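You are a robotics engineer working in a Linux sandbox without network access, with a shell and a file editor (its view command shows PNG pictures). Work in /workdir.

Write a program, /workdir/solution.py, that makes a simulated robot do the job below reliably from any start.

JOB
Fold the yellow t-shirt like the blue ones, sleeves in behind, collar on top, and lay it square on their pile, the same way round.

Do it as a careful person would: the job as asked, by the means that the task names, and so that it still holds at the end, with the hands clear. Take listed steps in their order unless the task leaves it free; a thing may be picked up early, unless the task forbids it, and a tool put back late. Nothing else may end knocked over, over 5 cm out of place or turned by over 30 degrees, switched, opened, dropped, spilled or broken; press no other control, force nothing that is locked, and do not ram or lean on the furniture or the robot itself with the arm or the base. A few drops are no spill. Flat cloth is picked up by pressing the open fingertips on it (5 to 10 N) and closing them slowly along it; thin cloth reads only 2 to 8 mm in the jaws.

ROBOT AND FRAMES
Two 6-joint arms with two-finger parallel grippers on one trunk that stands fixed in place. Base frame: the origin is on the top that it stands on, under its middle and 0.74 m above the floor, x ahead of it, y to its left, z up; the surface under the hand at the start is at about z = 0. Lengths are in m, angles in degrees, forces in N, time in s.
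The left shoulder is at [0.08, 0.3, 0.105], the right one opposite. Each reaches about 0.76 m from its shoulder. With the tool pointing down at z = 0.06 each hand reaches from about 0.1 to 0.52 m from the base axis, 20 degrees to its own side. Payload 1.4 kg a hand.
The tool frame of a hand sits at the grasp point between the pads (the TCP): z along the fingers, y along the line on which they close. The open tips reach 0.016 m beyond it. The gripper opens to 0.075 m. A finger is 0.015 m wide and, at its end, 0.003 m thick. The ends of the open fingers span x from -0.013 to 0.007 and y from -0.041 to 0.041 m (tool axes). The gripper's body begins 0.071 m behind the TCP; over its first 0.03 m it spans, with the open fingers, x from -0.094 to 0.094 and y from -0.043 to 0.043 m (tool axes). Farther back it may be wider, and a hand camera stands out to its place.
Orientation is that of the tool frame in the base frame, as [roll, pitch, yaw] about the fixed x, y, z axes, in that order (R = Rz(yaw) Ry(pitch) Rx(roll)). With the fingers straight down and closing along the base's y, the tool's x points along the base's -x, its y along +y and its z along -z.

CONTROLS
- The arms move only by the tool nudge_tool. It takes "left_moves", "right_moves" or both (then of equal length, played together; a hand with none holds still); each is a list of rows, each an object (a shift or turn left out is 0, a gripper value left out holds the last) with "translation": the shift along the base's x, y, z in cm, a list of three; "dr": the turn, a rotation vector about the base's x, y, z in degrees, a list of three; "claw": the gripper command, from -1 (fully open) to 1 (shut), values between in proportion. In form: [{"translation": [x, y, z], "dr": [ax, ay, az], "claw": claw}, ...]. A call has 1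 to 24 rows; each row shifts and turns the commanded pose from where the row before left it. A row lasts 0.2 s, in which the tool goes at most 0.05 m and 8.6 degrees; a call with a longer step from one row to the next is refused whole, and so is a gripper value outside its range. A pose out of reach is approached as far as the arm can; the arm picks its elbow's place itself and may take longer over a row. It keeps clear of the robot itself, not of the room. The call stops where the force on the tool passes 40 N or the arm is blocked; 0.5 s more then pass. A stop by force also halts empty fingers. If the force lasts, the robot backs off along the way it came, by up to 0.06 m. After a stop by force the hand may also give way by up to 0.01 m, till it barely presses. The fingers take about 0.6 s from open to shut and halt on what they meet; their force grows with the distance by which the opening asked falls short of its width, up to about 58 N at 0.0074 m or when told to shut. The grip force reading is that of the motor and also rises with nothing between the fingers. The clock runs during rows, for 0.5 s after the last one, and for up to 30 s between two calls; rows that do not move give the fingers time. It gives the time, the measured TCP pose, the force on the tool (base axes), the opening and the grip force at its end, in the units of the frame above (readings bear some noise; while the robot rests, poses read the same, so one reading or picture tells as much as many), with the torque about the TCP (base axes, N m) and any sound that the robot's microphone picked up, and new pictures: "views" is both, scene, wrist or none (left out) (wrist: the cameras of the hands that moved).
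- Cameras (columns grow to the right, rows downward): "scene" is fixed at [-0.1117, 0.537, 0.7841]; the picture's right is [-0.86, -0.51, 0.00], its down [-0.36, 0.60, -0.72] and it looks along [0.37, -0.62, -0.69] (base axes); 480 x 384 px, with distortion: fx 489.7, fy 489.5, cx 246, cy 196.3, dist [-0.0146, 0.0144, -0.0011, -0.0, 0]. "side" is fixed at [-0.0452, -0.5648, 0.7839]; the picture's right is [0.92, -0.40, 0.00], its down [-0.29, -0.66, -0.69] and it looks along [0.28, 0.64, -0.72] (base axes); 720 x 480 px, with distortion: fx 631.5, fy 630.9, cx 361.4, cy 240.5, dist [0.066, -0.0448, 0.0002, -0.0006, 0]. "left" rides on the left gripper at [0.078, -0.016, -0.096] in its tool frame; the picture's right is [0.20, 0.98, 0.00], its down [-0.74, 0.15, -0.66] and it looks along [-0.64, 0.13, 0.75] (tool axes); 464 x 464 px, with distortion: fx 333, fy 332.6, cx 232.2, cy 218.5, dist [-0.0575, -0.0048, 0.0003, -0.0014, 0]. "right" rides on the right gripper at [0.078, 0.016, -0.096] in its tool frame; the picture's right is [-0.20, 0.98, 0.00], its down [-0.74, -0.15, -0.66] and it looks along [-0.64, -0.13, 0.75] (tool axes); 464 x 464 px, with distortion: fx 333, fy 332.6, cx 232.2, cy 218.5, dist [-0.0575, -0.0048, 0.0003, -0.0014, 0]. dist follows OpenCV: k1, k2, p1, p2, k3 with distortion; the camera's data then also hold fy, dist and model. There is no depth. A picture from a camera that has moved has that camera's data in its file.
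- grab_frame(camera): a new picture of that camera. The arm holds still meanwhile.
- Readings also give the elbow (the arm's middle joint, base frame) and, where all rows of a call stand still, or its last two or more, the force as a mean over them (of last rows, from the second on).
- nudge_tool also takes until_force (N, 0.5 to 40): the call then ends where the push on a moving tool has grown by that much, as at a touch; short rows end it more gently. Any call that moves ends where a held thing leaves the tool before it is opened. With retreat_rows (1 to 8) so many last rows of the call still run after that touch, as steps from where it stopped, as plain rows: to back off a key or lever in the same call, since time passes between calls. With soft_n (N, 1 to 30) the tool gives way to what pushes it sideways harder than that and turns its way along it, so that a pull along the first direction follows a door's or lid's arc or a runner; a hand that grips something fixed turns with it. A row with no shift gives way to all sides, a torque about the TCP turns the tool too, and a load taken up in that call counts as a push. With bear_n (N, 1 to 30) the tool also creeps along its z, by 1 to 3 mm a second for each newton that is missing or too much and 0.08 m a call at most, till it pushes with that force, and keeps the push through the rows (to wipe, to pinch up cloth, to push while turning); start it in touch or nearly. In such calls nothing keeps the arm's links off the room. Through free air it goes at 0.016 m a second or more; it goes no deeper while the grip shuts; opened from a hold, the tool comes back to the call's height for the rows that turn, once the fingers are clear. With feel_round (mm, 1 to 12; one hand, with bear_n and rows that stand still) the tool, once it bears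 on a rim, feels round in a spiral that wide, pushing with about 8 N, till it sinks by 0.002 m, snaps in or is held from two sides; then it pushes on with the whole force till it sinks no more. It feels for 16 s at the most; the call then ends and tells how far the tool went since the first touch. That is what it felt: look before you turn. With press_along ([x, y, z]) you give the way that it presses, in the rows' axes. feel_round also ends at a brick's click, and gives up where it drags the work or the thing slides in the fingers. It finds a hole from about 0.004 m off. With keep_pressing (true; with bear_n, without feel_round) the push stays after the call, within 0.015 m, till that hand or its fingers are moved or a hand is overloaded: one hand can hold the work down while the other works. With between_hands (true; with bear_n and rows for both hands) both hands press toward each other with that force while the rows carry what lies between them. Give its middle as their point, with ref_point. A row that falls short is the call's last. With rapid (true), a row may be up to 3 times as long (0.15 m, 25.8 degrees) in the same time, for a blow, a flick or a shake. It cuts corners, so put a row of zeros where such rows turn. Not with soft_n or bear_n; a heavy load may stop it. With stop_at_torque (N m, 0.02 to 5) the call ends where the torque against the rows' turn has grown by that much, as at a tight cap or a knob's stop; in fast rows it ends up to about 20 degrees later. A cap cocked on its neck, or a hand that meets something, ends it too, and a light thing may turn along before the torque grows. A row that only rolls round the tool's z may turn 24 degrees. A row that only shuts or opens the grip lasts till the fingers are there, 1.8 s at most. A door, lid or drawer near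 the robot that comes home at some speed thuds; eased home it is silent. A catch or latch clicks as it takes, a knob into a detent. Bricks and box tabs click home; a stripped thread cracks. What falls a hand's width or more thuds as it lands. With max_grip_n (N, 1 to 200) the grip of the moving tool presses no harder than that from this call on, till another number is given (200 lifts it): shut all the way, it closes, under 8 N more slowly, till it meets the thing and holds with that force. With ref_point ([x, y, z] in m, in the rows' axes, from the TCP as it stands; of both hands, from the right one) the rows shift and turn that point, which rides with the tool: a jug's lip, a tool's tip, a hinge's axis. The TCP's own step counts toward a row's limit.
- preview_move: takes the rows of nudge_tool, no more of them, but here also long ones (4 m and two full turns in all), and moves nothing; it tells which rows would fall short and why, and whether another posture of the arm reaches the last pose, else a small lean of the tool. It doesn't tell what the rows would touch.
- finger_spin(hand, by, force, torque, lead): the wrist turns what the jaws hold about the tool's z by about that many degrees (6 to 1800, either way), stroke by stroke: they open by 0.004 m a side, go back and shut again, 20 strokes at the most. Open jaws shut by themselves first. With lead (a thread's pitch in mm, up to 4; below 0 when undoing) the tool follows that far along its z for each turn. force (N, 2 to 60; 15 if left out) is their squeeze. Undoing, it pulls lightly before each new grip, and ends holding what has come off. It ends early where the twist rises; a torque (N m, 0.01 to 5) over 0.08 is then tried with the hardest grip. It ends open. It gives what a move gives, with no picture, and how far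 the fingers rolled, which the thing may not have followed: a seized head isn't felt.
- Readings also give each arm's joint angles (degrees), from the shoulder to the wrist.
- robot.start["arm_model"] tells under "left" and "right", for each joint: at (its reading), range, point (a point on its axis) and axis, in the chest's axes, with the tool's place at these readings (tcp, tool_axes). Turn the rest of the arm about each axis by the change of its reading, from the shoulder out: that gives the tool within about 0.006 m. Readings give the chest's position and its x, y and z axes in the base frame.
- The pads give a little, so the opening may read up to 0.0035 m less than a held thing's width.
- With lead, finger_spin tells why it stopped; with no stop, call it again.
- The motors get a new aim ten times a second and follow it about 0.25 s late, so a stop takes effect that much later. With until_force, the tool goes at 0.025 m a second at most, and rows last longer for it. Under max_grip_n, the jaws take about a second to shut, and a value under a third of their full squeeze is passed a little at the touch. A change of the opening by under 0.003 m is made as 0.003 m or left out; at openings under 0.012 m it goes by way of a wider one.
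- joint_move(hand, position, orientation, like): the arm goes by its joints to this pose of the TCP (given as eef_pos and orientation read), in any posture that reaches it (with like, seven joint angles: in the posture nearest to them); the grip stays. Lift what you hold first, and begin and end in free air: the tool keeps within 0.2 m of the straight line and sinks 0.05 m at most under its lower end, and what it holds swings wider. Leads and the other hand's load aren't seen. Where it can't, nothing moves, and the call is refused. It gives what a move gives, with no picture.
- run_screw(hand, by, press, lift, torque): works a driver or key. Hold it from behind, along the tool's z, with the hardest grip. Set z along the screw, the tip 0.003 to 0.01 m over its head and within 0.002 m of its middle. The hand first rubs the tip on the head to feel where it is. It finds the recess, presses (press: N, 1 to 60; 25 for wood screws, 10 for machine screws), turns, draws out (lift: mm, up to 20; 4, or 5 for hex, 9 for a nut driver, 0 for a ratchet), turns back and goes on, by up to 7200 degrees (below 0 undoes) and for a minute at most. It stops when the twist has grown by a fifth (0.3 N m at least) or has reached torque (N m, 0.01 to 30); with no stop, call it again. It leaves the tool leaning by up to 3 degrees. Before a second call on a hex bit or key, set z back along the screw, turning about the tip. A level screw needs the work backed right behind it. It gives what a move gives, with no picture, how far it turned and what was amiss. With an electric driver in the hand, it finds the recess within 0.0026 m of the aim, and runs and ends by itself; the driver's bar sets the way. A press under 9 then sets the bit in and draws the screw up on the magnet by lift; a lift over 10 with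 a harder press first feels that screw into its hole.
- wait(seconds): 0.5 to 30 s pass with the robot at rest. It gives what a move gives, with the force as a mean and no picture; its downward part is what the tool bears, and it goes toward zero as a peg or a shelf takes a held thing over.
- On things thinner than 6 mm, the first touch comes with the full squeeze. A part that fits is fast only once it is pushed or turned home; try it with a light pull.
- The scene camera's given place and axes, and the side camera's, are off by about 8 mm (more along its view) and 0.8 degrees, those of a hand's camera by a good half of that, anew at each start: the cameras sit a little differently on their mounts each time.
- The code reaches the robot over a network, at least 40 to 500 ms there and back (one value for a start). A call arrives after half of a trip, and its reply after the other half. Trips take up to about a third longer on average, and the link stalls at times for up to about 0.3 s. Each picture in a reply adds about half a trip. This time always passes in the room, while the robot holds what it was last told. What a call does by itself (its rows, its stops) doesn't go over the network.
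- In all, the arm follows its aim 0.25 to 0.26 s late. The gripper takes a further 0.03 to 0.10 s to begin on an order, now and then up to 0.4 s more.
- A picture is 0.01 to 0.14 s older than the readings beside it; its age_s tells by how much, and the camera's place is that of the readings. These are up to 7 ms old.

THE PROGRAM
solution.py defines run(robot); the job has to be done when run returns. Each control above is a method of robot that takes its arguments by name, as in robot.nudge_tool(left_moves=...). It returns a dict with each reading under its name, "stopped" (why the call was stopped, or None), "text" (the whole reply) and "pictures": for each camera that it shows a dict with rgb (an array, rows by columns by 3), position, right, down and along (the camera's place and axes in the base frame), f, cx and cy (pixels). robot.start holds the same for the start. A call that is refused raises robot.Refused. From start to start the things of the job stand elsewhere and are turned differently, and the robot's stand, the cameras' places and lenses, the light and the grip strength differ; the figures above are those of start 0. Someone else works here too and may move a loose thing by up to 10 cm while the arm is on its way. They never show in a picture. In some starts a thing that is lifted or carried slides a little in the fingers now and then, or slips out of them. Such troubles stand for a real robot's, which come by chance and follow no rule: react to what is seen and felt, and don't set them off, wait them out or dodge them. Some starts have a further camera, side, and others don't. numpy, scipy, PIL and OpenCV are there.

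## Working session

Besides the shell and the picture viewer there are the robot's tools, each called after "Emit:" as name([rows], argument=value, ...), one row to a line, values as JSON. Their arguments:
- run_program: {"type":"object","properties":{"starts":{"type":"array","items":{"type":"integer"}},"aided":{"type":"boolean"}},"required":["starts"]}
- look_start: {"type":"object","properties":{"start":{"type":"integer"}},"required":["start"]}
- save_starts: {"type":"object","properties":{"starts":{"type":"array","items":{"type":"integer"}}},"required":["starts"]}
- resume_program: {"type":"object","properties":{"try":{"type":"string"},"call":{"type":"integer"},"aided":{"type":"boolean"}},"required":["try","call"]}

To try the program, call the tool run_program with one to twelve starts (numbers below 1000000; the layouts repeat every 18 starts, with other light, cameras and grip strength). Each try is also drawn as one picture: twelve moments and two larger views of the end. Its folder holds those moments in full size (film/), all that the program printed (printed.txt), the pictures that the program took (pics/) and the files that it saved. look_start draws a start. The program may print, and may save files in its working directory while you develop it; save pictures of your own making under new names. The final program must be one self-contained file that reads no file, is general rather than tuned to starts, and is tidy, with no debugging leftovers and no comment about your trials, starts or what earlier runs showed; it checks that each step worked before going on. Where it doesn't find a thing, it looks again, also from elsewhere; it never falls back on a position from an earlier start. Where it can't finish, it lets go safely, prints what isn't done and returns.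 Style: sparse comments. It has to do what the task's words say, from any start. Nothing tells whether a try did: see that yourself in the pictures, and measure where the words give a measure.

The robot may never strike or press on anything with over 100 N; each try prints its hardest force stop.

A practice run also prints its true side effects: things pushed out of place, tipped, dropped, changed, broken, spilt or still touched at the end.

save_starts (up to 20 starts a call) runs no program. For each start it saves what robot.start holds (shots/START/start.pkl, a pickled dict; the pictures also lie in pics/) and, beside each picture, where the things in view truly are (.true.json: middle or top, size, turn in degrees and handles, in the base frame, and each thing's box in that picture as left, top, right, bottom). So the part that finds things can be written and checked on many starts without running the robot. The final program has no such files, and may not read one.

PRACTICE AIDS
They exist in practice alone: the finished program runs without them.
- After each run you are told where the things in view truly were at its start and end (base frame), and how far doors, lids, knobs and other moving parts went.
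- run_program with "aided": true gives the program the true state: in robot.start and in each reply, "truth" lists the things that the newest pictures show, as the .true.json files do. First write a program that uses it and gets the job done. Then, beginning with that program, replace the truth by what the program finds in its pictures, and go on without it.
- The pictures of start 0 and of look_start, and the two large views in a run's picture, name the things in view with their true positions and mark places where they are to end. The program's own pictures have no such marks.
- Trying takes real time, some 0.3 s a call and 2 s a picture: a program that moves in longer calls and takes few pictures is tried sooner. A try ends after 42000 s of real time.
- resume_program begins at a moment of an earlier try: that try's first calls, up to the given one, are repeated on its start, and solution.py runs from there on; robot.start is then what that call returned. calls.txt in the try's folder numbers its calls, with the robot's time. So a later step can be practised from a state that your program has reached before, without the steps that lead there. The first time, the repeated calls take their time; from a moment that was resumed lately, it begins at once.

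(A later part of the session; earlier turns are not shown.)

```bash
cd /workdir && cat src/e_shirt.py
```

```text
# The t-shirt. Its own coordinates run across from the middle and up from the hem.

HALF = np.array([(.143, 0), (.143, .215), (.185, .205), (.228, .285), (.125, .348), (.048, .383), (0, .372)])
OUTLINE = symmetric(HALF)
BODY = np.delete(OUTLINE, [2, 3, 9, 10], 0)
CENTRE = np.array([0, .19])
HEM_CORNER, CUFF, PRINT = HALF[0], HALF[3], np.array([0, .232])
POINTS = {(name, s): (HALF[i] * (s, 1), unit(inward) * (s, 1)) for s in (1, -1) for name, i, inward in (
    ('hem', 0, (-1, 1)), ('cuff', 3, (-7, -2)), ('shoulder', 4, (-1, -2)), ('neck', 5, (0, -1)))}
SHEET = np.array([.33, 0])


def rim(mask):
    contours = cv2.findContours(mask.astype(np.uint8), cv2.RETR_EXTERNAL, cv2.CHAIN_APPROX_NONE)[0]
    return ORIGIN + CELL * max(contours, key=len)[:, 0, ::-1]


def mirrored(p, on, normal):
    return p - 2 * ((p - on) @ normal) * normal


IN_SHIRT, IN_BODY = (depth_in(fill(polygon - CENTRE + SHEET)) for polygon in (OUTLINE, BODY))
STITCHES = np.vstack([along(OUTLINE, .03), OUTLINE]) - CENTRE
BULKS = GRID[::20, ::20][IN_SHIRT[::20, ::20] > 0] - SHEET
SURE = np.where(lookup(IN_BODY, STITCHES + SHEET) > -.015, 1, .5)


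def cover(p, normal, offset):
    """How far inside the cloth from the other side of a fold a point of the t-shirt lies."""
    p = p - CENTRE
    return lookup(IN_SHIRT, p - 2 * (p @ normal - offset) * normal + SHEET)


def exposure(p, normal, offset):
    return .02 if abs((p - CENTRE) @ normal - offset) < .03 else -cover(p, normal, offset)


class Shape:
    """What the cameras show of the t-shirt from above, and how each point of its rim could be pinched."""

    def __init__(self, rig, views, height=None):
        maps = [Colours(v, height or rig.ground(GRID) + .005) for v in views]
        self.seen = sum(m.seen for m in maps)
        votes = sum((m.yellow > .22) & m.seen for m in maps)
        against = sum((m.yellow <= .22) & (m.light > 3.1) & m.seen for m in maps)
        mask = (votes > 0) & (against <= self.seen // 4) & morph(rig.table, cv2.MORPH_DILATE, .1)
        mask = largest(morph(morph(mask, cv2.MORPH_OPEN, .002), cv2.MORPH_CLOSE, .004))
        self.mask = ndimage.binary_fill_holes(mask)
        self.points, self.depth = GRID[self.mask], depth_in(self.mask)
        self.area = len(self.points) * CELL ** 2
        self.hidden = (self.seen == 0) & (self.depth > -.01)
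        red = sum((m.red > .5) & (m.light > 2.8) & m.seen for m in maps) > .3 * self.seen
        self.print = GRID[morph(red & (self.depth > .002), cv2.MORPH_OPEN, .002)]
        blue = (sum((m.blue > 0) & m.seen for m in maps) > .3 * self.seen) & (rig.pile.outside(GRID) > .02)
        self.printed = len(self.print) > 25 or morph(blue & (self.depth > .01), cv2.MORPH_OPEN, .002).sum() > 15
        plain = [m.seen & (self.depth > .012) & (m.yellow > .22) for m in maps]
        shading = sum(abs(blur(m.light, 1.5, k) - blur(m.light, 6, k)) * k for m, k in zip(maps, plain))
        self.wrinkles = shading.sum() / (np.sum(plain) + 1)
        if self.area:
            self.rim, self.middle = rim(self.mask), self.points.mean(0)
            soft = blur(self.mask, 10)
            self.bluntness = lookup(soft, self.rim)
            self.inward = unit(lookup(np.stack(np.gradient(soft), -1), self.rim))
            self.risk, self.deeper = .1 * rig.hazard(self.rim, self.inward), 0.

    def shun(self, places):
        for p in places:
            self.risk += .03 * (dist(self.rim, p) < .025)

    def grasp(self, cost, bias=0.):
        """The pinch at the point of the rim that costs least."""
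        i = (cost + self.risk).argmin()
        inward = unit(self.inward[i] + bias)
        return Grasp(self.rim[i] + self.deeper * inward, inward)

    def grasp_tip(self, near, out, within=.04, bias=0.):
        """The pinch near a place at the point that stands out farthest in a direction."""
        return self.grasp(2 * hinge(dist(self.rim, near) - within) - (self.rim - near) @ out, bias)


class Lie:
    """The t-shirt's outline, shrunk by wrinkles and with at most one fold, fitted to a shape."""

    def __init__(self, shape, anchors=()):
        self.shape, rng = shape, np.random.default_rng(0)
        self.edge = shape.rim[np.linspace(0, len(shape.rim) - 1, 56).astype(int)]
        self.anchors = list(anchors) + ([(PRINT, shape.print.mean(0))] if len(shape.print) > 25 else [])
        turns = np.radians(range(0, 360, 12))
        X = np.array([(0, 0, a, b, d, .97, .97) for a, b, d in product(turns, turns, (0, .03, .06, .09, .12, .16))]
                     + [(0, 0, a, 0, .3, s, s) for a in turns for s in (.88, .97)])
        seeds = []
        for x in X[np.argsort(self.misfit(X, .03))[:600]]:
            if all(abs(wrap(x[2] - x[3] - s[2] + s[3])) > .4 or abs(x[4] - s[4]) > .05 for s in seeds):
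                seeds.append(x)
        X = np.array(seeds[:24])
        for spread in .88 ** np.arange(28):
            trials = X[:, None] + spread * rng.normal(size=(len(X), 60, 7)) * (.012, .012, .12, .15, .018, .025, .025)
            trials[:, 0] = X
            cost = self.misfit(trials, .015 + .015 * spread)
            X = trials[np.arange(len(X)), cost.argmin(1)][np.argsort(cost.min(1))[:max(4, int(34 * spread))]]
        self.error = self.misfit(X[0], .015)
        self.origin, self.turn, self.normal, self.offset, self.size = (a[0] for a in self.unpack(X[0]))
        self.flap = ((BULKS * self.size) @ self.normal > self.offset).mean()
        self.unfolded = self.flap < .12
        self.offset = .3 if self.unfolded else self.offset
        self.known = self.error < .012 + .1 * hinge(shape.area - .07) and shape.area > .056
        v = heading(self.turn + np.pi / 2)
        self.frame = upright(self.origin - v * CENTRE[1] * self.size[1], v)

    def unpack(self, X):
        X = X[..., None, :]
        normal, offset, turn, size = heading(X[..., 3]), X[..., 4], X[..., 2] - X[..., 3], X[..., 5:]
        beyond = dot(BULKS, normal) - offset
        alone = 1 - .5 * (lookup(IN_SHIRT, BULKS - 2 * beyond[..., None] * normal + SHEET) > 0)
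        middle = ((BULKS - 2 * hinge(beyond)[..., None] * normal) * alone[..., None]).sum(-2) / alone.sum(-1)[..., None]
        return self.shape.middle + X[..., :2] - rotated(middle[..., None, :], turn), turn, normal, offset, size

    def misfit(self, X, scale):
        origin, turn, normal, offset, size = self.unpack(X)

        def laid(p):
            p = p * size
            return origin + rotated(p - 2 * hinge(dot(p, normal) - offset)[..., None] * normal, turn)

        def loss(e):
            return np.log1p((e / scale) ** 2).mean(-1)

        p = rotated(self.edge - origin, -turn)
        room = offset - dot(p, normal)
        both = p / size + SHEET, (p + 2 * room[..., None] * normal) / size + SHEET
        shirt, body = (np.minimum(room, np.maximum(*(lookup(f, q) for q in both))) for f in (IN_SHIRT, IN_BODY))
        total = loss(np.maximum(hinge(-shirt) + .5 * hinge(shirt), body)) + loss(.11 * (size[..., 0, :] - 1))
        total += loss(hinge(-lookup(self.shape.depth, laid(STITCHES))) * SURE)
        if self.anchors:
            own, places = np.moveaxis(self.anchors, 1, 0)
            total += .15 * np.minimum(*(loss(hinge(dist(laid(own * (s, 1) - CENTRE), places) - .03)) for s in (1, -1)))
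        return scale * np.sqrt(total)

    def place(self, p):
        p = (p - CENTRE) * self.size
        return self.origin + rotated(p - 2 * hinge(p @ self.normal - self.offset)[..., None] * self.normal, self.turn)

    def roughness(self):
        """Under 1 if the t-shirt lies flat enough to be folded."""
        return max(self.error / .0085, self.flap / .07, self.shape.wrinkles / .038, (.118 - self.shape.area) / .012,
                   (1 - self.size.min()) / .06)

    def face(self):
        """1 if the main part lies front up, -1 if front down, 0 if that can't be told."""
        beyond = (PRINT - CENTRE) @ self.normal - self.offset
        if abs(beyond) < .03 or not self.shape.printed and cover(PRINT, self.normal, self.offset) > -.015:
            return 0
        return (1 if self.shape.printed else -1) * (1 if beyond < 0 else -1)

    def grasp(self, name):
        """A grasp at a named point, the point of the t-shirt that it holds and the doubt of that; None if not free."""
        own, inward = POINTS[name]
        place = self.place(own)
        grasp = self.shape.grasp_tip(place, unit(place - self.place(own + .01 * inward)))
        off, held = dist(grasp.edge, place), own + BITE * inward
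        if off > .06 or exposure(own + .015 * inward, self.normal, self.offset) < .01:
            return None
        slip = rotated(grasp.held - self.place(held), -self.turn)
        if (held - CENTRE) @ self.normal > self.offset:
            slip = mirrored(slip, 0, self.normal)
        slip = slip - inward * min(slip @ inward, 0)
        return grasp, held + (.9 if self.unfolded else .5) * slip, (300 if self.unfolded else 100) * hinge(off - .015)


class Box:
    """The rectangle that folded cloth fills, with a frame on the middle of the edge opposite the collar."""

    def __init__(self, shape, way):
        self.shape = shape
        self.middle, self.way, self.size = fit_box(shape.points, way)
        self.frame = upright(self.middle - self.way * self.size[1] / 2, self.way)
        self.filled = shape.area / self.size.prod()
        self.jut = (abs(upright(self.middle, self.way).own(shape.rim)) - self.size / 2).max()

    def roughness(self, size):
        """Under 1 if the cloth fills a rectangle of about this size with nothing sticking out."""
        return max(*abs(self.size - size) / .024, (1 - self.filled) / .11, self.jut / .015)

    def grasps(self, apart):
        """Two pinches side by side on the lower edge."""
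        u, v = self.frame.own(self.shape.points).T
        return [Grasp(self.frame((x, v[abs(u - x) < .008].min(initial=.03) + self.shape.deeper)), self.way)
                for x in (apart / 2, -apart / 2)]
```

```bash
cd /workdir && sed -n 1,250p src/f_job.py
```

```text
# The job: spread the t-shirt face down, fold in both sides, fold the hem up, turn it over onto the pile.

FOLDS = .08, .089
PACKET = np.array([.178, .196])
PAIR = .132


class Untidy(Exception):
    """The cloth doesn't lie as the next step needs it, so it has to be spread anew."""


def lay_frames():
    """Every way to lay a held edge down: its middle, its direction from right to left, and the way the cloth trails."""
    x, y, a, s = (g.ravel() for g in np.meshgrid(np.arange(.06, .6, .02), np.arange(-.44, .45, .02),
                                                 np.radians(np.arange(-30, 211, 10)), (1, -1)))
    return Frame(np.c_[x, y], heading(a), s[:, None] * across(heading(a)))


def best_frames(frames, cost, within):
    """The cheapest frames, each clearly apart from those before it."""
    limit, cost = cost.min() + within, cost.copy()
    for _ in range(5):
        i = cost.argmin()
        if cost[i] < limit:
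            yield i
        cost[dist(frames.origin, frames.origin[i]) + .25 * dist(frames.v, frames.v[i]) < .08] = np.inf


def lattice(width, first, last):
    return list(product(np.linspace(-.5, .5, 5) * width, np.linspace(first, last, 7)))


def side_fold(s):
    """A point of the line on which one side is folded in, and that line's outward normal."""
    return np.array([s * FOLDS[0], 0]), unit((s * .365, FOLDS[0] - FOLDS[1]))


def swing(start, end):
    """How far the line from the right hand to the left one turns without the arms crossing."""
    return wrap(angle(end) - np.pi / 2) - wrap(angle(start) - np.pi / 2)


def assignments(grasps, *later):
    """The ways to share the grasps among the hands, the easiest first."""
    stations = [([g.held for g in grasps], [g.inward for g in grasps]), *later]
    costs = {hands: sum(holding_cost(hands, *s) for s in stations)
             + sum(dist(g.held, foot(h)[:2]) for h, g in zip(hands, grasps)) for hands in choices(len(grasps))}
    return [{h: grasps[hands.index(h)] for h in HANDS if h in hands}
            for hands in sorted(costs, key=costs.get) if costs[hands] < min(costs.values()) + 20]


class Job:
    def __init__(self, robot):
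        self.rig = Rig(robot)
        self.shape, self.kept, self.place = None, None, np.array([.3, 0])
        self.anchors, self.released, self.shunned = [], [], []
        self.moves = self.misses = self.drapes = 0

    def observe(self, radius=.28, height=None):
        rig = self.rig
        views = rig.look(dist(GRID, self.place) < radius)
        for _ in range(6):
            shape = Shape(rig, views, height)
            if shape.area < .01:
                region = rig.table
            elif len(views) == 2:
                region = shape.depth > -.04
            elif shape.hidden.sum() > 25 and len(views) < 8:
                region = morph(shape.hidden, cv2.MORPH_DILATE, .025)
            else:
                break
            views += rig.look(region, views)
        else:
            raise Unfinished('the yellow t-shirt was not found')
        self.shape, self.place = shape, shape.middle
        shape.deeper = .008 * min(self.misses, 2)
        shape.shun(self.shunned)
        self.follow_pile(views)
        note(self, views, shape)

    def follow_pile(self, views):
        """Measures the pile anew; if it is partly hidden, only where it shows to have been moved."""
        pile, seen = self.rig.pile, Pile(views, self.rig.table, self.rig.pile.way)
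        if seen.whole and abs(seen.size - pile.size).max() < .02 and seen.outside(self.shape.rim).min() > .004:
            pile.middle, pile.way = seen.middle, seen.way
            log('PILE', seen.middle, seen.way, seen.size)
        elif (seen.mask & (abs(pile.outside(GRID) - .07) < .05)).sum() * CELL ** 2 > .001:
            bare = (self.shape.seen > 0) & ~morph(seen.mask | self.shape.mask, cv2.MORPH_DILATE, .006)
            field, (frames, moved) = blur(1. * seen.mask - bare, 3), nearby(pile.middle, pile.way, .12, .5)
            points = pile.size * list(product(np.linspace(-.47, .47, 12), repeat=2))
            best = (np.mean([lookup(field, frames(p)) for p in points], 0) - .3 * moved).argmax()
            log('PILE MOVED', pile.middle, frames.origin[best], pile.way, frames.v[best])
            pile.middle, pile.way = frames.origin[best], frames.v[best]

    def act(self, options, sweep=True, **style):
        """Carries out the first option of (grasps, path) that the arms can reach, if there is one."""
        for grasps, path in options:
            plan = self.rig.plan(grasps, path, sweep)
            if plan:
                break
        else:
            return False
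        if self.moves >= MOST_MOVES:
            raise Unfinished('the t-shirt could not be folded neatly and stacked')
        self.moves += 1
        self.kept = self.rig.handle(tuple(grasps), *plan, **style)
        if self.kept is None:
            self.misses += 1
            self.shunned += [g.edge for g in grasps.values()] * (self.misses > 2)
        else:
            self.misses, self.shunned = 0, []
            self.released = [path[-1][h][0][:2] for h in self.kept]
        return True

    # Choosing the place on the table.

    def floor(self, frame, points):
        """How unfit the table is under these points."""
        rig = self.rig
        field = blur(600 * hinge(.01 - depth_in(rig.table)) + 25 * rig.ground(GRID, .015) / Pile.HEIGHT
                     + 40 * (TO_STAND < 0) + 150 * rig.clutter, 4)
        return np.mean([lookup(field, frame(p)) for p in points], 0)

    def folding_cost(self, shirt):
        """How hard it is to fold a t-shirt that lies in this frame and to bring it to the pile."""
        cost = 3 * self.floor(shirt, lattice(.2, -.03, .4)) + self.floor(
            shirt, [p * (s, 1) for s in (1, -1) for p in (*HALF[:5], np.array([.143, .1]), np.array([.17, .28]))])
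        for s in (1, -1):
            ends = [POINTS[name, s][0] - (s * BITE, 0) for name in ('hem', 'cuff')]
            cost = cost + easiest(([shirt(p) for p in ends], [shirt.u] * 2),
                                  ([shirt(mirrored(p, *side_fold(s))) for p in ends], [shirt.u] * 2))
            cost = cost + sum(np.clip((.08 - self.rig.pile.outside(shirt(p))) / .01, 0, 5) for p in ends)
        pairs = [[shirt((s * PAIR / 2, v)) for s in (1, -1)] for v in (.01, .34, .19)]
        cost = cost + easiest(*((pair, [shirt.v] * 2) for pair in pairs[:2]))
        return cost + np.min([self.carrying_cost(hands, pairs[2], shirt.v, True) for hands in choices(2)], 0).clip(0, 60)

    def carrying_cost(self, hands, places, way, flip):
        pile = self.rig.pile
        ends, above = ([upright(pile.middle, pile.way)((s * PAIR / 2 * (-1 if flip else 1), v)) for s in (1, -1)]
                       for v in (-.085, .14))
        landing = {c: sum(holding_cost(c, p, [pile.way] * 2) for p in (ends, above)) / 3 for c in choices(2)}
        cost = holding_cost(hands, places, [way] * 2) + landing[hands] - min(landing.values())
        turn = swing(*((a - b) * SIDE[hands[0]] for a, b in (places, ends)))
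        cost = cost + turn ** 2 + (hinge(abs(turn) - 2.4) / .13) ** 2
        return cost + sum(wrist_turn(h, a, way, b, turn) for h, a, b in zip(hands, places, ends))

    def laying_cost(self, frames, grasps, span, length):
        jaws = [frames.direction((-SIDE[h] * span, .4)) for h in grasps]
        ends = [frames((SIDE[h] * span / 2, 0)) for h in grasps]
        cost = sum(holding_cost(tuple(grasps), [p - t * unit(d) for p, d in zip(ends, jaws)], jaws) for t in (0, .04)) / 2
        starts = [p + (length + .05) * frames.v for p in ends]
        for h, p in zip(grasps, starts):
            r = dist(p, foot(h)[:2])
            cost += (hinge(r - .58) / .03) ** 2 + (hinge(.24 - r) / .03) ** 2 + (hinge(.07 - p[:, 0]) / .03) ** 2
        if len(grasps) == 2:
            cost += crossing_cost(*starts) + .3 * swing(grasps['left'].held - grasps['right'].held, frames.u) ** 2
        return cost

    # Spreading.

    def laying_path(self, grasps, span, length, frame):
        """Lifts the cloth till it hangs free, then draws it down onto the table."""
        two = len(grasps) == 2
        middle = np.mean([g.held for g in grasps.values()], 0)
        half = (grasps['left'].held - grasps['right'].held) / 2 if two else 0 * frame.u
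        turn = swing(half, frame.u) * two
        start, top, path = frame((0, length + .05)), length + .03, []

        def add(m, z, t):
            arm = heading(angle(half) + turn * t) * (dist(half, 0) * (1 - t) + span / 2 * t)
            path.append({})
            for h, g in grasps.items():
                goal = frame.direction((-.7 * SIDE[h] * two, 1))
                twist = turn + wrap(angle(goal) - angle(g.inward) - turn, np.pi)
                jaws, p = rotated(g.inward, twist * t), m + SIDE[h] * arm
                path[-1][h] = at(p, max(z, self.rig.ground(p, .03) + .01)), jaws * np.sign(jaws @ goal if z < .02 else 1)

        for t in np.linspace(0, 1, 6)[1:]:
            add(middle + (start - middle) * t ** 1.5, .05 + (top - .05) * min(1, 1.25 * t), t)
        for t in np.linspace(0, 1, 6)[1:]:
            add(start + (frame((0, .045)) - start) * t, top + (.035 - top) * t, 1)
        add(frame.origin, .01, 1)
        return path

    def lay(self, grasps, span, length, frame):
        """Lays the cloth down in this frame, if the arms can reach."""
        if not self.act([(grasps, self.laying_path(grasps, span, length, frame))]):
            return False
        if self.kept:
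            self.place = frame((0, length / 2))
        if self.kept is not None:
            self.drapes = self.drapes + 1 if len(grasps) == len(self.kept) == 1 else 0
        return True

    def lay_out(self, grasps, span, length):
        """Lays the cloth where both hands can get at its corners."""
        frames = lay_frames()
        cost = self.floor(frames, lattice(max(.17, .85 * span), .01, length))
        cost += 1.5 * dist(frames((0, length / 2)), (.27, 0))
        pairs = [[(s * (span / 2 + .02), 0), (s * .115, .275)] for s in (1, -1)] if span else [[(0, 0), (0, length)]]
        for pair in pairs:
            cost += easiest(([frames(p) for p in pair], [None] * 2))
            cost += sum(np.clip((.07 - self.rig.pile.outside(frames(p))) / .01, 0, 4) for p in pair) / len(pairs)
        log('LAY', 'span %.3f cost %.1f' % (span, cost.min()))
        return any(self.lay(hands, span, length, frames[i]) for hands in assignments(grasps)
                   for i in best_frames(frames, cost + self.laying_cost(frames, hands, span, length), 25))

    def pinching_cost(self, found):
        grasps = [g for g, _, _ in found]
        return easiest(([g.held for g in grasps], [g.inward for g in grasps])) + sum(
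            doubt + 15 * self.rig.hazard(g.edge, g.inward) + 3 * any(dist(g.edge, p) < .06 for p in self.released)
            + 10 * any(dist(g.edge, p) < .03 for p in self.shunned) for g, _, doubt in found)

    def hang_by_side(self, lie, insistence):
        """Hangs the t-shirt from one side's hem corner and cuff, and lays it down, face down if it can."""
        frames, plans = lay_frames(), []
        for s in (1, -1):
            found = [lie.grasp((name, s)) for name in ('hem', 'cuff')]
            if not all(found):
                continue
            (first, hem, _), (second, cuff, _) = found
            for awkward, grasps in zip((0, 12), assignments([first, second])):
                line = unit(cuff - hem) * (1 if grasps['left'] is second else -1)
                own = Frame((hem + cuff) / 2, line, across(line) * np.sign(across(line) @ (CENTRE - hem)))
                shirts = Frame(frames(own.own(np.zeros(2))), *(frames.direction(d) for d in np.c_[own.u, own.v]))
                cost = self.laying_cost(frames, grasps, dist(hem, cuff), .41) + self.folding_cost(shirts) + awkward
                cost += self.pinching_cost(found) + insistence * (dot(across(shirts.u), shirts.v) * lie.face() > 0)
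                plans += [(cost[i], grasps, hem, cuff, frames[i], shirts[i]) for i in best_frames(frames, cost, 60)]
        for cost, grasps, hem, cuff, frame, shirt in sorted(plans, key=lambda plan: plan[0])[:8]:
            log('SIDE LAY cost %.1f span %.3f face' % (cost, dist(hem, cuff)), lie.face(), hem, cuff, 'then', -np.sign(across(shirt.u) @ shirt.v) * lie.face() * -1)
            if cost < 160 and self.can_stack(shirt) and self.lay(grasps, dist(hem, cuff), .41, frame):
                if self.kept == HANDS:
                    self.anchors = [(p, shirt(p)) for p in (hem, cuff)]
                return True
        return False

    def hang_by_pair(self, lie):
        """Hangs the t-shirt from two known points, such that one side's hem corner and cuff come to lie free."""
        options = []
        for found in combinations([g for g in map(lie.grasp, POINTS) if g], 2):
            (first, a, _), (second, b, _) = found
            normal = across(unit(b - a))
            free = max(min(exposure(POINTS[name, s][0], normal, (a - CENTRE) @ normal) for name in ('hem', 'cuff'))
                       for s in (1, -1))
            cost = self.pinching_cost(found) + 12 * all(
                any(dist(g.edge, p) < .05 for p in self.released) for g in (first, second))
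            if dist(a, b) > .22 and free > .012 and cost < 25:
                length = abs((OUTLINE - a) @ normal).max()
```

```bash
cd /workdir && sed -n 250,440p src/f_job.py; cat dev/devlog.py dev/x5.py
```

```text
                length = abs((OUTLINE - a) @ normal).max()
                options.append((cost - 100 * min(free, .05), [first, second], min(dist(a, b), .425), length))
        log('PAIR', len(options))
        return any(self.lay_out(*option[1:]) for option in sorted(options, key=lambda o: o[0])[:2])

    def hang_by_tips(self):
        """The end that hangs lowest is a corner, and what hangs lowest from a corner is the one opposite."""
        shape, released = self.shape, self.released
        cost = .3 * shape.bluntness + .004 * np.minimum(*(reach_cost(h, shape.rim) for h in HANDS))
        if len(released) == 1:
            ends = [shape.grasp(cost + s * dist(shape.rim, released[0])) for s in (1, -1)]
            length = dist(ends[0].edge, ends[1].edge)
            log('TIPS', 'length %.3f' % length)
            if length > (.35 if self.drapes > 1 else .395) and self.pinching_cost([(g, 0, 0) for g in ends]) < 30:
                if self.lay_out(ends, min(length - .008, .425), .27):
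                    return
            if self.drapes < 3:
                cost = cost - dist(shape.rim, released[0])
            else:
                released, self.drapes = [g.edge for g in ends], 0
        if len(released) == 2:
            aside = abs((shape.rim - released[0]) @ across(unit(released[1] - released[0])))
            cost = cost - aside + sum(hinge(.12 - dist(shape.rim, p)) for p in released)
        for _ in range(6):
            grasp = shape.grasp(cost)
            if self.lay_out([grasp], 0, .44):
                return
            cost = cost + (dist(shape.rim, grasp.edge) < .05)
        raise Unfinished('the yellow t-shirt is out of reach')

    def spread(self):
        """Works on till the t-shirt lies flat and face down, and gives its frame."""
        lays, smooth = 0, False
        while True:
            lie, self.anchors = Lie(self.shape, self.anchors), []
            log('LIE area %.3f error %.1f flap %.2f wrinkles %.0f rough %.2f size' % (self.shape.area, 1000 * lie.error, lie.flap, 1000 * self.shape.wrinkles, lie.roughness()), lie.size, 'print', len(self.shape.print), 'face', lie.face())
            if lie.face() < 0 and lie.unfolded and lie.roughness() < 1 + .15 * hinge(lays - 1):
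                log('FOLDING COST', self.folding_cost(lie.frame))
                if self.folding_cost(lie.frame) < 110 + 20 * lays and self.can_stack(lie.frame):
                    return lie
            if lie.known and lays < 5 and self.hang_by_side(lie, 80 if lie.roughness() < 1.3 else 20 + 15 * lays):
                lays += self.kept is not None
            elif not (lie.known and lays < 5 and self.hang_by_pair(lie)):
                self.hang_by_tips()
                lays = min(lays, 2)
            self.observe()

    # Folding.

    def folding_path(self, grasps, on, normal, height):
        """Takes the grasped points over a line, to their mirror images."""
        path = []
        for t in np.linspace(0, 1, 7)[1:]:
            path.append({})
            for h, g in grasps.items():
                d, goal = (g.held - on) @ normal, mirrored(g.inward, 0, normal)
                p, jaws = g.held - 2 * t * d * normal, rotated(g.inward, t * wrap(angle(goal) - angle(g.inward), np.pi))
                z = max(self.rig.ground(g.held) * (1 - t), self.rig.ground(p, .02)) + height + .9 * d * np.sin(np.pi * t)
                path[-1][h] = at(p, z), jaws * np.sign(jaws @ goal if t == 1 else 1)
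        return path

    def fold_over(self, grasps, on, normal, height):
        ends = [mirrored(g.held, on, normal) for g in grasps], [mirrored(g.inward, 0, normal) for g in grasps]
        options = ((hands, self.folding_path(hands, on, normal, height)) for hands in assignments(grasps, ends))
        if not self.act(options, pace=.025):
            raise Untidy('a fold is out of reach')

    def follow(self, shirt, kept):
        """The t-shirt's frame, shifted so that a part of its rim that wasn't handled lies on the rim again."""
        frames, moved = nearby(shirt(CENTRE), shirt.v, .04, .15)
        misfit = np.mean([np.log1p((lookup(self.shape.depth, frames(p - CENTRE)) / .006) ** 2) for p in kept], 0)
        best = (misfit + 4 * moved).argmin()
        log('FOLLOW', shirt.own(frames.origin[best]) - CENTRE, 'turn %.2f misfit %.2f' % (frames.v[best] @ shirt.u, misfit[best]))
        if misfit[best] > 1.2:
            raise Untidy('the t-shirt has shifted')
        return upright(frames[best](-CENTRE), frames.v[best])

    def fold_side(self, shirt, size, s, height):
        for tries in range(4):
            on, normal = side_fold(s)
            on, normal = shirt(on), shirt.direction(normal)
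            tips = [self.shape.grasp_tip(shirt(POINTS[name, s][0] * size), shirt.direction(out), .055, -.6 * normal)
                    for name, out in (('hem', (s * .75, -.66)), ('cuff', (s * .96, .27)))]
            tips = [g for g in tips if (g.edge - on) @ normal > (.035 if tries else .02)]
            if not tips:
                return shirt
            if tries == 3:
                raise Untidy('a side does not stay folded')
            rim = shirt.own(self.shape.rim[::5])
            log('FOLD SIDE', s, [shirt.own(g.edge) for g in tips])
            self.fold_over(tips, on, normal, height)
            self.observe(.26, .008)
            shirt = self.follow(shirt, rim[s * rim[:, 0] < .05])

    def fold_in_half(self, way):
        for _ in range(4):
            box = Box(self.shape, way)
            log('BOX', box.size, 'filled %.2f jut %.3f wrinkles %.0f' % (box.filled, box.jut, 1000 * self.shape.wrinkles))
            if box.size[1] < .3:
                return box
            if box.roughness((.17, box.size[1].clip(.36, .38))) > 1.6:
                break
            log('HALF')
            self.fold_over(box.grasps(PAIR - .004), box.frame((0, box.size[1] - .21)), -box.way, .02)
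            self.place = box.frame((0, .26))
            self.observe(.22, .014)
        raise Untidy('the sides are not folded straight')

    def fold(self, lie):
        shirt = lie.frame
        first = min((1, -1), key=lambda s: min((dist(shirt((s * .15, .15)), p) for p in self.released), default=0))
        shirt = self.fold_side(shirt, lie.size, first, .011)
        shirt = self.fold_side(shirt, lie.size, -first, .018)
        return self.fold_in_half(shirt.v)

    # Stacking.

    def carrying_path(self, grasps, packet, length, flip):
        """Peels the folded edge up till the cloth hangs free, then draws it down onto the pile, collar last to land."""
        way, top, hang = self.rig.pile.way, Pile.HEIGHT, length - BITE
        target = upright(self.rig.pile.middle - way * (length / 2 + BITE - .014), way)
        held = np.array([g.held for g in grasps.values()])
        ends = np.array([target(packet.own(p) * (-1 if flip else 1, 1)) for p in held])
        turn, middle, end = swing(held[0] - held[1], ends[0] - ends[1]), held.mean(0), ends.mean(0)
        lifted, start, z = middle + .8 * hang * packet.v, end + (hang + .06) * way, self.rig.ground(middle) + .02
        high = top + hang + .035
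        stops = [(middle + (lifted - middle) * t ** 1.3, z + (high - z) * t, 0) for t in (.25, .5, .75, 1)]
        stops += [(lifted + (start - lifted) * t, high, t) for t in np.linspace(0, 1, 6)[1:]]
        stops += [(start + (end + .05 * way - start) * t, high + (top + .045 - high) * t, 1) for t in (.33, .67, 1)]
        path = [{h: (at(m + rotated(p - middle, turn * t), z), rotated(packet.v, turn * t)) for h, p in zip(grasps, held)}
                for m, z, t in stops]
        return path + [{h: (at(p, top + .016), way) for h, p in zip(grasps, ends)}]

    def carrying_options(self, grasps, packet, length, flip):
        for hands in sorted(choices(2), key=lambda c: self.carrying_cost(c, [g.held for g in grasps], packet.v, flip)):
            shared = {h: grasps[hands.index(h)] for h in HANDS}
            yield shared, self.carrying_path(shared, packet, length, flip)

    def can_stack(self, shirt):
        """Whether the t-shirt could be brought to the pile after being folded where it lies in this frame."""
        packet = upright(shirt((0, .175)), shirt.v)
        grasps = [Grasp(packet((s * .07, 0)), shirt.v) for s in (1, -1)]
        return any(self.rig.postures(*option) is not None
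                   for option in self.carrying_options(grasps, packet, PACKET[1], True))

    def carry(self, box):
        grasps = box.grasps(np.clip(box.size[0] - .036, PAIR, .15))
        log('CARRY', not self.shape.printed)
        if not self.act(self.carrying_options(grasps, box.frame, box.size[1], not self.shape.printed), VARIANT['sweep'],
                        pace=.025, turn_back=True):
            raise Untidy('the pile is out of reach from here')
        return self.kept == HANDS

    def misplacement(self, box):
        """Under 1 if the folded cloth lies square on the pile."""
        pile = self.rig.pile
        offset = abs(upright(pile.middle, pile.way).own(box.middle)) + abs(box.size - PACKET) / 2
        return max(offset.max() / .021, abs(wrap(angle(box.way) - angle(pile.way))) / .15)

    def stack(self, box):
        rig = self.rig
        for _ in range(4):
            if box.roughness(PACKET) > 1.5:
                break
            on_pile = rig.pile.outside(box.middle) < 0
            if not on_pile:
                region = rig.pile.outside(GRID) < .05
                views = rig.look(region)
                self.follow_pile(views + rig.look(region, views))
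            carried = self.carry(box)
            self.place = rig.pile.middle if carried else box.middle
            self.observe(.2, .014 + Pile.HEIGHT * (carried or on_pile))
            box = Box(self.shape, rig.pile.way if carried else box.way)
            log('ON PILE', upright(rig.pile.middle, rig.pile.way).own(box.middle), box.size, 'turn %.0f filled %.2f jut %.3f wrinkles %.0f' % (np.degrees(wrap(angle(box.way) - angle(rig.pile.way))), box.filled, box.jut, 1000 * self.shape.wrinkles), 'rough %.2f mis %.2f' % (box.roughness(PACKET), self.misplacement(box)), 'print', len(self.shape.print) and box.frame.own(self.shape.print.mean(0)))
            if self.shape.printed and max(box.roughness(PACKET), self.misplacement(box)) < 1 and good_enough(self):
                return
        raise Untidy('the folded t-shirt is not neat')

    def work(self):
        shape = Shape(self.rig, self.rig.survey())
        self.place = shape.middle if shape.area else self.place
        self.observe(.2)
        while True:
            try:
                return self.stack(self.fold(self.spread()))
            except Untidy as why:
                log('UNTIDY', why)
                if self.moves > MOST_MOVES - 8:
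                    raise Unfinished(why)
                self.released, self.drapes = [], 0
                self.observe(.22)


import os, pickle, time
LOG = open('log.txt', 'w', buffering=1)
START = int(os.getcwd().split('start')[-1].split('_')[0]) if 'start' in os.getcwd() else 0
np.set_printoptions(suppress=True, linewidth=190, precision=3)
T0 = time.time()


def log(*a):
    print(*a, file=LOG)


def true_shirt(rig):
    return next((t for t in rig.reply.get('truth', []) if 'yellow' in t['name']), None)


def dump(name, rig, views, **more):
    vs = [dict(v.__dict__, rgb=cv2.imencode('.png', v.rgb)[1], open=np.packbits(v.open)) for v in views]
    pickle.dump(dict(views=vs, truth=true_shirt(rig), errors=rig.errors, table=np.packbits(rig.table), commanded=rig.commanded,
                     pile=rig.pile and (rig.pile.middle, rig.pile.way, rig.pile.size), **more), open(name + '.pkl', 'wb'))


class Spy:
    def __init__(s, robot):
        s.robot, s.start, s.Refused = robot, robot.start, robot.Refused

    def __getattr__(s, name):
        def call(**kw):
            t = time.time()
            if name == 'nudge_tool' and kw.get('views') == 'none' and any(r['claw'] > .9 for h in HANDS for r in kw.get(h + '_moves', [])):
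                kw['views'] = 'scene'
            r = getattr(s.robot, name)(**kw)
            if name == 'preview_move' and 'every' not in r['text']:
                log('  PREVIEW', r['text'][:230])
            if name == 'joint_move':
                log('  JOINT MOVE', np.array(kw['position']), r[kw['hand'] + '_eef_pos'], r['clock'])
            if name == 'nudge_tool':
                log('  %4.0f +%3.0fs t=%.1f n=%d' % (t - T0, time.time() - t, r['clock'], len(kw.get('left_moves') or kw.get('right_moves'))),
                    *['%s %s F%s op %.4f %.0f' % (h[0], np.array(r[h + '_eef_pos']), np.round(r[h + '_wrist_force']).astype(int), r[h + '_opening'], r[h + '_grip_force']) for h in HANDS],
                    r['stopped'] or '', *[l[:200] for l in r['text'].split('\n') if 'reach' in l or 'sound' in l])
            return r
        return call


MOST_MOVES = 40
CAP = 165 * 60
VARIANT = dict(sweep=START // 18 % 2, carries=0)


def good_enough(job):
    VARIANT['carries'] += 1
    return VARIANT['carries'] > 1 or time.time() - T0 > CAP - 900 or 'f_start' in os.getcwd()


def note(job, views, shape):
    job.count = getattr(job, 'count', -1) + 1
    t = true_shirt(job.rig)
    log('NOTE', job.count, 'views', len(views), 'hidden', shape.hidden.sum(), 'cpu %.0f' % time.process_time(), t and (t['lies_open'], t['top_z']))
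    dump('step%d' % job.count, job.rig, views, anchors=job.anchors, released=job.released, centre=shape.middle, clutter=np.packbits(job.rig.clutter), all=job.rig.reply.get('truth'))
    if job.rig.pile.outside(shape.middle) < -.03:
        VARIANT['sweep'] ^= 1


def timed(act):
    def call(job, *a, **kw):
        if time.time() - T0 > CAP + 1500 * (job.shape.area < .095 and getattr(job, 'folding', 0)):
            raise Unfinished('time')
        return act(job, *a, **kw)
    return call


def marked(f, value):
    def call(job, *a):
        job.folding = value
        return f(job, *a)
    return call


Job.act, Job.fold, Job.spread = timed(Job.act), marked(Job.fold, 1), marked(Job.spread, 0)


def run(robot):
    job = Job(Spy(robot))
    try:
        job.work()
        print('done', job.moves)
    except Unfinished as why:
        print(why)
    except Exception:
        import traceback
        log(traceback.format_exc())
        print(traceback.format_exc()[-300:])
```

```bash
cd /workdir && cat dev/c43.py dev/c45.py dev/c33.py; cat dev/use.py dev/fk.sh dev/ops.sh
```

```text
"""exact map of close pair pinches by enumeration"""
exec(open('/workdir/dev/use.py').read())
from multiprocessing import Pool
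SP=float(sys.argv[1]); LE=float(sys.argv[2]); TW=float(sys.argv[3])
tw,le,fl=np.array(list(product(np.linspace(-TW,TW,5),np.linspace(-LE,LE,7),(0,180)))).T
own=(tw/30)**2+(le/25)**2
def cands(h,p,a):
    R=tool_axes(a+np.radians(tw+fl),np.radians(le)); q=inverse(h,at(p,.0)-R@TIP,R); P,R2,J=forward(h,q); b=balls(P,R2,J)
    ok=(slack(q).min(-1)>4)&(q[:,2]>34)&(dist(P+R2@TIP,at(p))<.002)&(gaps_to_body(b).min(-1)>.008)
    return b[ok][:,:17].astype(np.float32),own[ok]
RR=(RADII[:17,None]+RADII[:17]).astype(np.float32)
def pair(m,a):
    u=across(heading(a)); best=99
    for s in (1,-1):
        pl,pr=m+s*u*SP/2,m-s*u*SP/2
        if crossing_cost(pl,pr)>150: continue
        A,ca=cands('left',pl,a); B,cb=cands('right',pr,a)
        if not len(A) or not len(B): continue
        a2,b2=A.reshape(-1,3),B.reshape(-1,3); d=np.sqrt(np.maximum((a2**2).sum(1)[:,None]+(b2**2).sum(1)-2*a2@b2.T,0)).reshape(len(A),17,len(B),17)
        g=(d-RR[None,:,None,:]).min((1,3)); best=min(best,(ca[:,None]+cb+99*(g<.008)).min())
    return best
xs,ys,As=np.arange(.1,.62,.02),np.arange(0,.42,.02),np.arange(0,180,15)
def job(a): return [[pair(np.array([x,y]),np.radians(a)) for y in ys] for x in xs]
T=np.array(Pool(2).map(job,As)); T=np.concatenate([np.roll(T[::-1],1,0)[:,:,:0:-1],T],2); np.save('/tmp/pair_%s_%s_%s.npy'%tuple(sys.argv[1:4]),T)
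ims=[]
for a,t in zip(As,T):
    im=cv2.applyColorMap((np.clip(t/4,0,1)*255).astype(np.uint8),cv2.COLORMAP_JET); im[t>50]=30; im=cv2.resize(im[::-1,::-1],None,fx=7,fy=7,interpolation=0)
    for x in (.2,.3,.4,.5): r=int((.61-x)/.02*7); im[r]=im[r]//2+100
    for y in (-.3,-.2,-.1,0,.1,.2,.3): c=int((.41-y)/.02*7); im[:,c]=im[:,c]//2+100
    cv2.putText(im,'v %d'%a,(3,14),0,.5,(255,255,255),1); ims.append(im)
cv2.imwrite(sys.argv[4],np.vstack([np.hstack(ims[:6]),np.hstack(ims[6:])]))
exec(open('/workdir/dev/c33.py').read().split("def fakebox")[0])
TP,TR=np.load('/tmp/pair_.14_30_20.npy'),np.load('/tmp/pair_.14_44_35.npy')
def soft(T):
    return np.array([ndimage.gaussian_filter(np.where(t>50,30,t),.7) for t in np.pad(T,((0,0),(2,2),(2,2)),constant_values=99)])
TP,TR=soft(TP),soft(TR)
def pc(T,p,v):
    a=np.round(np.degrees(angle(v))/15).astype(int)%12
    return ndimage.map_coordinates(T,[a,(p[:,0]-.06)/.02,(p[:,1]+.44)/.02],order=1,mode='nearest')
x,y,a=(g.ravel() for g in np.meshgrid(np.arange(.14,.56,.01),np.arange(-.36,.37,.01),np.radians(np.arange(0,360,15))))
F=upright(np.c_[x,y]-.19*heading(a),heading(a)); ims=[]
for L in range(18):
    job=Job.__new__(Job); rig=job.rig=rig_of(L); P=rig.pile; P.size=np.array([.18,.199])
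    parts={}
    def edgecost(p,top=True,w=.06):
        o=P.outside(p); return np.clip((w-o)/.001,0,40).clip(0,np.where(top,8+hinge(o+.035)/.001,99))
    def turn(hands,v):
        pl=[F((s*.07,v)) for s in(1,-1)]
        ends=[upright(P.middle,P.way)((-s*.07,-.085)) for s in(1,-1)]
        t=swing(*((a-b)*SIDE[hands[0]] for a,b in(pl,ends)))
        return .3*(crossing_cost(*(pl[hands.index(h)] for h in HANDS))+crossing_cost(*(ends[hands.index(h)] for h in HANDS)))+t**2+(hinge(abs(t)-2.4)/.13)**2
    opts=[]
    for d in (0,.05,.1,.15,.2):
        c=pc(TP,F((0,.012)),F.v)+pc(TR,F((0,.34-d)),F.v)+pc(TP,F((0,.19-d)),F.v)+pc(TR,F((0,-hinge(d-float(os.environ.get("FREE",.08))))),F.v)+20*d
        c=c+sum(edgecost(F((s*.07,v)),False,.045) for s in(1,-1) for v in(0,.18-d,.35-d))+np.minimum(*(turn(h,.19-d) for h in choices(2)))+3*job.floor(upright(F((0,.18-d)),F.v),lattice(.2,0,.2))
        opts.append(c)
    parts['pair']=np.min(opts,0); D=np.argmin(opts,0)
    if 'ALT' in os.environ:
        opts=[]
        for d in (0,.05,.1,.15,.2):
            c=pc(TP,F((0,.355)),F.v)+pc(TR,F((0,.03+d)),F.v)+pc(TP,F((0,.18+d)),F.v)+pc(TR,F((0,.37+hinge(d-float(os.environ.get("FREE",.08))))),F.v)+20*d
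            c=c+sum(edgecost(F((s*.07,v)),False,.045) for s in(1,-1) for v in(.37,.19+d,.02+d))+np.minimum(*(turn(h,.18+d) for h in choices(2)))+3*job.floor(upright(F((0,d)),F.v),lattice(.2,0,.2))
            opts.append(c)
        D=np.where(np.min(opts,0)<parts['pair'],-1-np.argmin(opts,0),D); parts['pair']=np.minimum(parts['pair'],np.min(opts,0))
    parts['floor']=2*job.floor(F,lattice(.2,-.03,.4))+job.floor(F,[p*(s,1) for s in (1,-1) for p in (*HALF[:5],np.array([.143,.1]),np.array([.17,.28]))])
    parts['side']=parts['pile']=0
    for s in (1,-1):
        ends=[POINTS[n,s][0]-(s*.012,0) for n in('hem','cuff')]
        parts['side']=parts['side']+easiest(([F(p) for p in ends],[F.u]*2),([F(mirrored(p,*side_fold(s))) for p in ends],[F.u]*2))
        parts['pile']=parts['pile']+sum(edgecost(F(p)) for p in ends)
    c=sum(parts.values()); im=np.full((*GRID.shape[:2],3),40,np.uint8); im[rig.table]=(70,95,130); im[TO_STAND<0]=0; im[rig.clutter]=(0,120,0); im[P.outside(GRID)<0]=(160,110,70); im=show(im[...,::-1])
    cv2.arrowedLine(im,tuple(px(P.middle).tolist()),tuple(px(P.middle+.08*P.way).tolist()),(255,255,255),3)
    for k,col in enumerate([(0,220,255),(255,255,255)]):
        i=c.argmin(); cv2.polylines(im,[px(np.array([F[i](p) for p in OUTLINE]))],True,col,3-2*k)
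        print(L if k==0 else ' ','(%.2f %.2f %4.0f) %3.0f'%(x[i],y[i],np.degrees(a[i]),c[i]),'d%d'%D[i],' '.join('%s%.0f'%(n[:2],p[i]) for n,p in parts.items()),end='\n' if k else ' | ')
        c[dist(F.origin,F.origin[i])+.2*dist(F.v,F.v[i])<.2]=999
    im=im[20:400,60:560].copy(); cv2.putText(im,str(L),(5,40),0,1.4,(255,255,255),2); ims.append(cv2.resize(im,(325,247),interpolation=cv2.INTER_AREA))
cv2.imwrite('v/a.png',np.vstack([np.hstack(ims[i:i+6]) for i in(0,6,12)]))
exec(open('/workdir/dev/use.py').read())
LINES=[]
log=lambda *a:LINES.append(' '.join(map(str,a)))
VARIANT=dict(sweep=True); MOST_MOVES=1e9
def rig_of(L):
    f=glob.glob(f'/workdir/runs/01[23]_start{L}/*.pkl'); rig,V,d=undump(f[0]); rig.clutter=morph(clutter(V),cv2.MORPH_DILATE,.03)
    p=true_pile(L); rig.pile.middle=np.array(p['centre'][:2]); rig.pile.way=heading(np.radians(p['yaw']+90)); rig.pile.size=np.array([.156,.18])
    rig.errors={h:np.zeros(15) for h in HANDS}; rig.commanded=np.array([0,-12,76,80,90,75.]*2); rig.reachable=lambda Q:True; rig.handle=lambda hands,Q,*a,**k:(setattr(rig,'Q',Q),hands)[1]
    return rig
def fakebox(frame,w,l):
    s=Shape.__new__(Shape); s.mask=fill(np.array([frame(p) for p in ((-w/2,0),(w/2,0),(w/2,l),(-w/2,l))])); s.points=GRID[s.mask]; s.area=len(s.points)*CELL**2; s.rim=rim(s.mask); s.deeper=0; s.printed=False
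    return Box(s,frame.v)
def brief(name,f):
    LINES.clear(); t=time.time()
    try: r=f(); ok='ok'
    except Untidy: ok='FAIL'
    out=name+' '+ok+' '+' ; '.join(l.split('cost')[1].replace('clear ','c').replace('tilt ','t').replace('jump ','j').replace('miss ','m').replace('strain ','s').replace(' at ','@').replace('0.','.') for l in LINES if l.startswith('plan'))+' (%.0fs)'%(time.time()-t)
    m=[l.split() for l in LINES if l.startswith('plan')]
    tight=m and min(float(m[-1][m[-1].index('clear')+i]) for i in (1,2))<.004 or m and float(m[-1][m[-1].index('jump')+1])>30
    if ok=='FAIL' or os.environ.get('V') or out.count(';') or tight: print('   ',out,flush=True)
def placements(job):
    out=[]
    for cuff_left in (0,1):
        hem,cuff=[POINTS[n,1][0]+BITE*POINTS[n,1][1] for n in('hem','cuff')]
        line = unit(cuff - hem) * (1 if cuff_left else -1)
        own = Frame((hem + cuff) / 2, line, across(line) * np.sign(across(line) @ (CENTRE - hem)))
        frames, span = lay_frames(), dist(hem, cuff)
        grasps={'left':Grasp(np.array([.3,.15]),np.array([0,-1])),'right':Grasp(np.array([.3,-.15]),np.array([0,1]))}
        shirts = Frame(frames(own.own(np.zeros(2))), *(frames.direction(own.own(own.origin + d)) for d in np.eye(2)))
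        a,b=job.laying_cost(frames, grasps, span, .41),job.folding_cost(shirts)
        hand=dot(across(frames.u),frames.v)>0
        for k in (0,1):
            c=a+b+1e3*(hand==k); i=c.argmin(); out.append((a[i],b[i],upright(shirts.origin[i],shirts.v[i])))
    return sorted(out,key=lambda o:o[0]+o[1])
if __name__=='__main__':
  for L in map(int,sys.argv[1:]):
    job=Job.__new__(Job); rig=job.rig=rig_of(L); job.moves=0; job.misses=0; job.shunned=[]; P=placements(job); last=None
    print('L',L,end=' ',flush=True)
    for a,b,F in P[:3]:
        if last is not None and dist(F.origin,last.origin)<.08: continue
        last=F; os.environ.get('V') and print('  at',F((0,.19)),'way %.0f'%np.degrees(angle(F.v)),'%.0f+%.0f'%(a,b))
        box=fakebox(F,.168,.37); brief('half%.0f/%.0f'%(np.degrees(angle(F.v)),b),lambda:job.fold_over(box.grasps(PAIR - .004), box.frame((0, box.size[1] - .21)), -box.way, .02))
        box=fakebox(upright(F((0,.173)),F.v),.178,.197); job.shape=box.shape; brief('carry%.0f/%.0f'%(np.degrees(angle(F.v)),b),lambda:job.carry(box))
    box=fakebox(upright(rig.pile.middle-.09*rig.pile.way,rig.pile.way),.178,.197); job.shape=box.shape; job.shape.printed=True; brief('again',lambda:job.carry(box))
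import glob,sys,pickle,json,time,os
for f in sorted(glob.glob('/workdir/src/[a-y]*.py')): exec(compile(open(f).read(),f,'exec'))
sys.path.insert(0,'/workdir/dev')
from mont import mont
np.set_printoptions(suppress=True,linewidth=190,precision=3)
def show(im): return np.ascontiguousarray(im[::-1,::-1,::-1])
def px(p): return (np.array(GRID.shape[1::-1])-1-cells(p)[...,::-1]).round().astype(np.int32)
def edge(im,mask,col):
    cv2.drawContours(im,cv2.findContours(np.ascontiguousarray(mask[::-1,::-1]).astype(np.uint8),cv2.RETR_LIST,cv2.CHAIN_APPROX_NONE)[0],-1,col,1)
def truth(s):
    T={}
    for c in ('side','scene','left','right'):
        try:
            for t in json.load(open(f'/workdir/shots/{s}/pics/000_{c}.true.json'))['things']: T[(t['name'],tuple(t['centre']))]=t
        except Exception: pass
    return list(T.values())
def true_pile(s): return max([t for t in truth(s) if 'blue' in t['name']],key=lambda t:t['centre'][2])
def undump(f):
    d=pickle.load(open(f,'rb')); V=[]
    for x in d['views']:
        v=View.__new__(View); v.__dict__.update(x); v.rgb=cv2.imdecode(x['rgb'],1); v.open=np.unpackbits(x['open'])[:v.rgb[...,0].size].reshape(v.rgb.shape[:2]); V.append(v)
        if v.name in HANDS: v.backlash=backlash(v.name,v.joints)
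    rig=Rig.__new__(Rig); rig.errors=d['errors']; rig.table=np.unpackbits(d['table'])[:GRID[...,0].size].reshape(GRID.shape[:2])>0
    rig.pile=Pile.__new__(Pile); rig.pile.middle,rig.pile.way=d['pile'][:2]; rig.pile.frame=upright(*d['pile'][:2])
    rig.clutter=np.unpackbits(d['clutter'])[:rig.table.size].reshape(rig.table.shape)>0 if 'clutter' in d else rig.table&False
    return rig,V,d
def fused(V,z):
    o=[v.overhead(z) for v in V]; w=[(cv2.distanceTransform(m.astype(np.uint8),2,3).clip(0,8)*(-unit(at(GRID)-v.eye)[...,2])**12)[...,None]**2 for (a,m),v in zip(o,V)]
    g=[110/np.median(a[m][:,1]) for a,m in o]
    return np.clip(sum(a*k*x for (a,m),k,x in zip(o,w,g))/(sum(w)+1e-12),0,255).astype(np.uint8)
def crop(im,c,r=.29):
    x,y=px(np.array(c)); n=int(r/CELL); im=np.pad(im,((n,n),(n,n),(0,0))); return np.ascontiguousarray(im[y:y+2*n,x:x+2*n])
def mark(im,t):
    if t:
        for p,col in zip(t['own_corners']+[t['neck']],[(0,0,255),(0,0,255),(255,0,0),(255,0,0),(0,160,0)]): cv2.circle(im,tuple(px(np.array(p)).tolist()),3,col,-1)
#!/bin/sh
cd /workdir; echo "$@" | tr ' ' '\n' | OMP_NUM_THREADS=1 OPENBLAS_NUM_THREADS=1 xargs -P2 -I{} sh -c 'python3 dev/fake3.py {} $MISS 2>&1 | tail -6 | tr "\n" " "; echo "ops $(grep -c ^NOTE /tmp/f_start{}/log.txt)"'
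#!/bin/sh
r=$1; shift
for s in "$@"; do f=/workdir/runs/${r}_start$s/log.txt; [ $r = f ] && f=/tmp/f_start$s/log.txt; echo "== $s"; awk '/^NOTE/{printf "| %s: ",$2} /^LIE/{printf "a%s e%s r%s f%s ",substr($3,3),$5,$11,$NF} /^(SIDE|PAIR|TIPS|HALF|CARRY|MISSED|LOST)/{printf "%s ",$1} /^FOLD SIDE/{printf "FOLD "} /^(UNTIDY|ON PILE|BOX|PILE MOVED)/{printf "%s ",$0} /^LAY/{if($3>0)printf "span%s ",$3} /PREVIEW/{printf "pv "} /^plan/{n++} /^NOTE/{if(n>1)printf "(plans %d) ",n; n=0} END{print ""}' $f | tr -d '[]'; done
```

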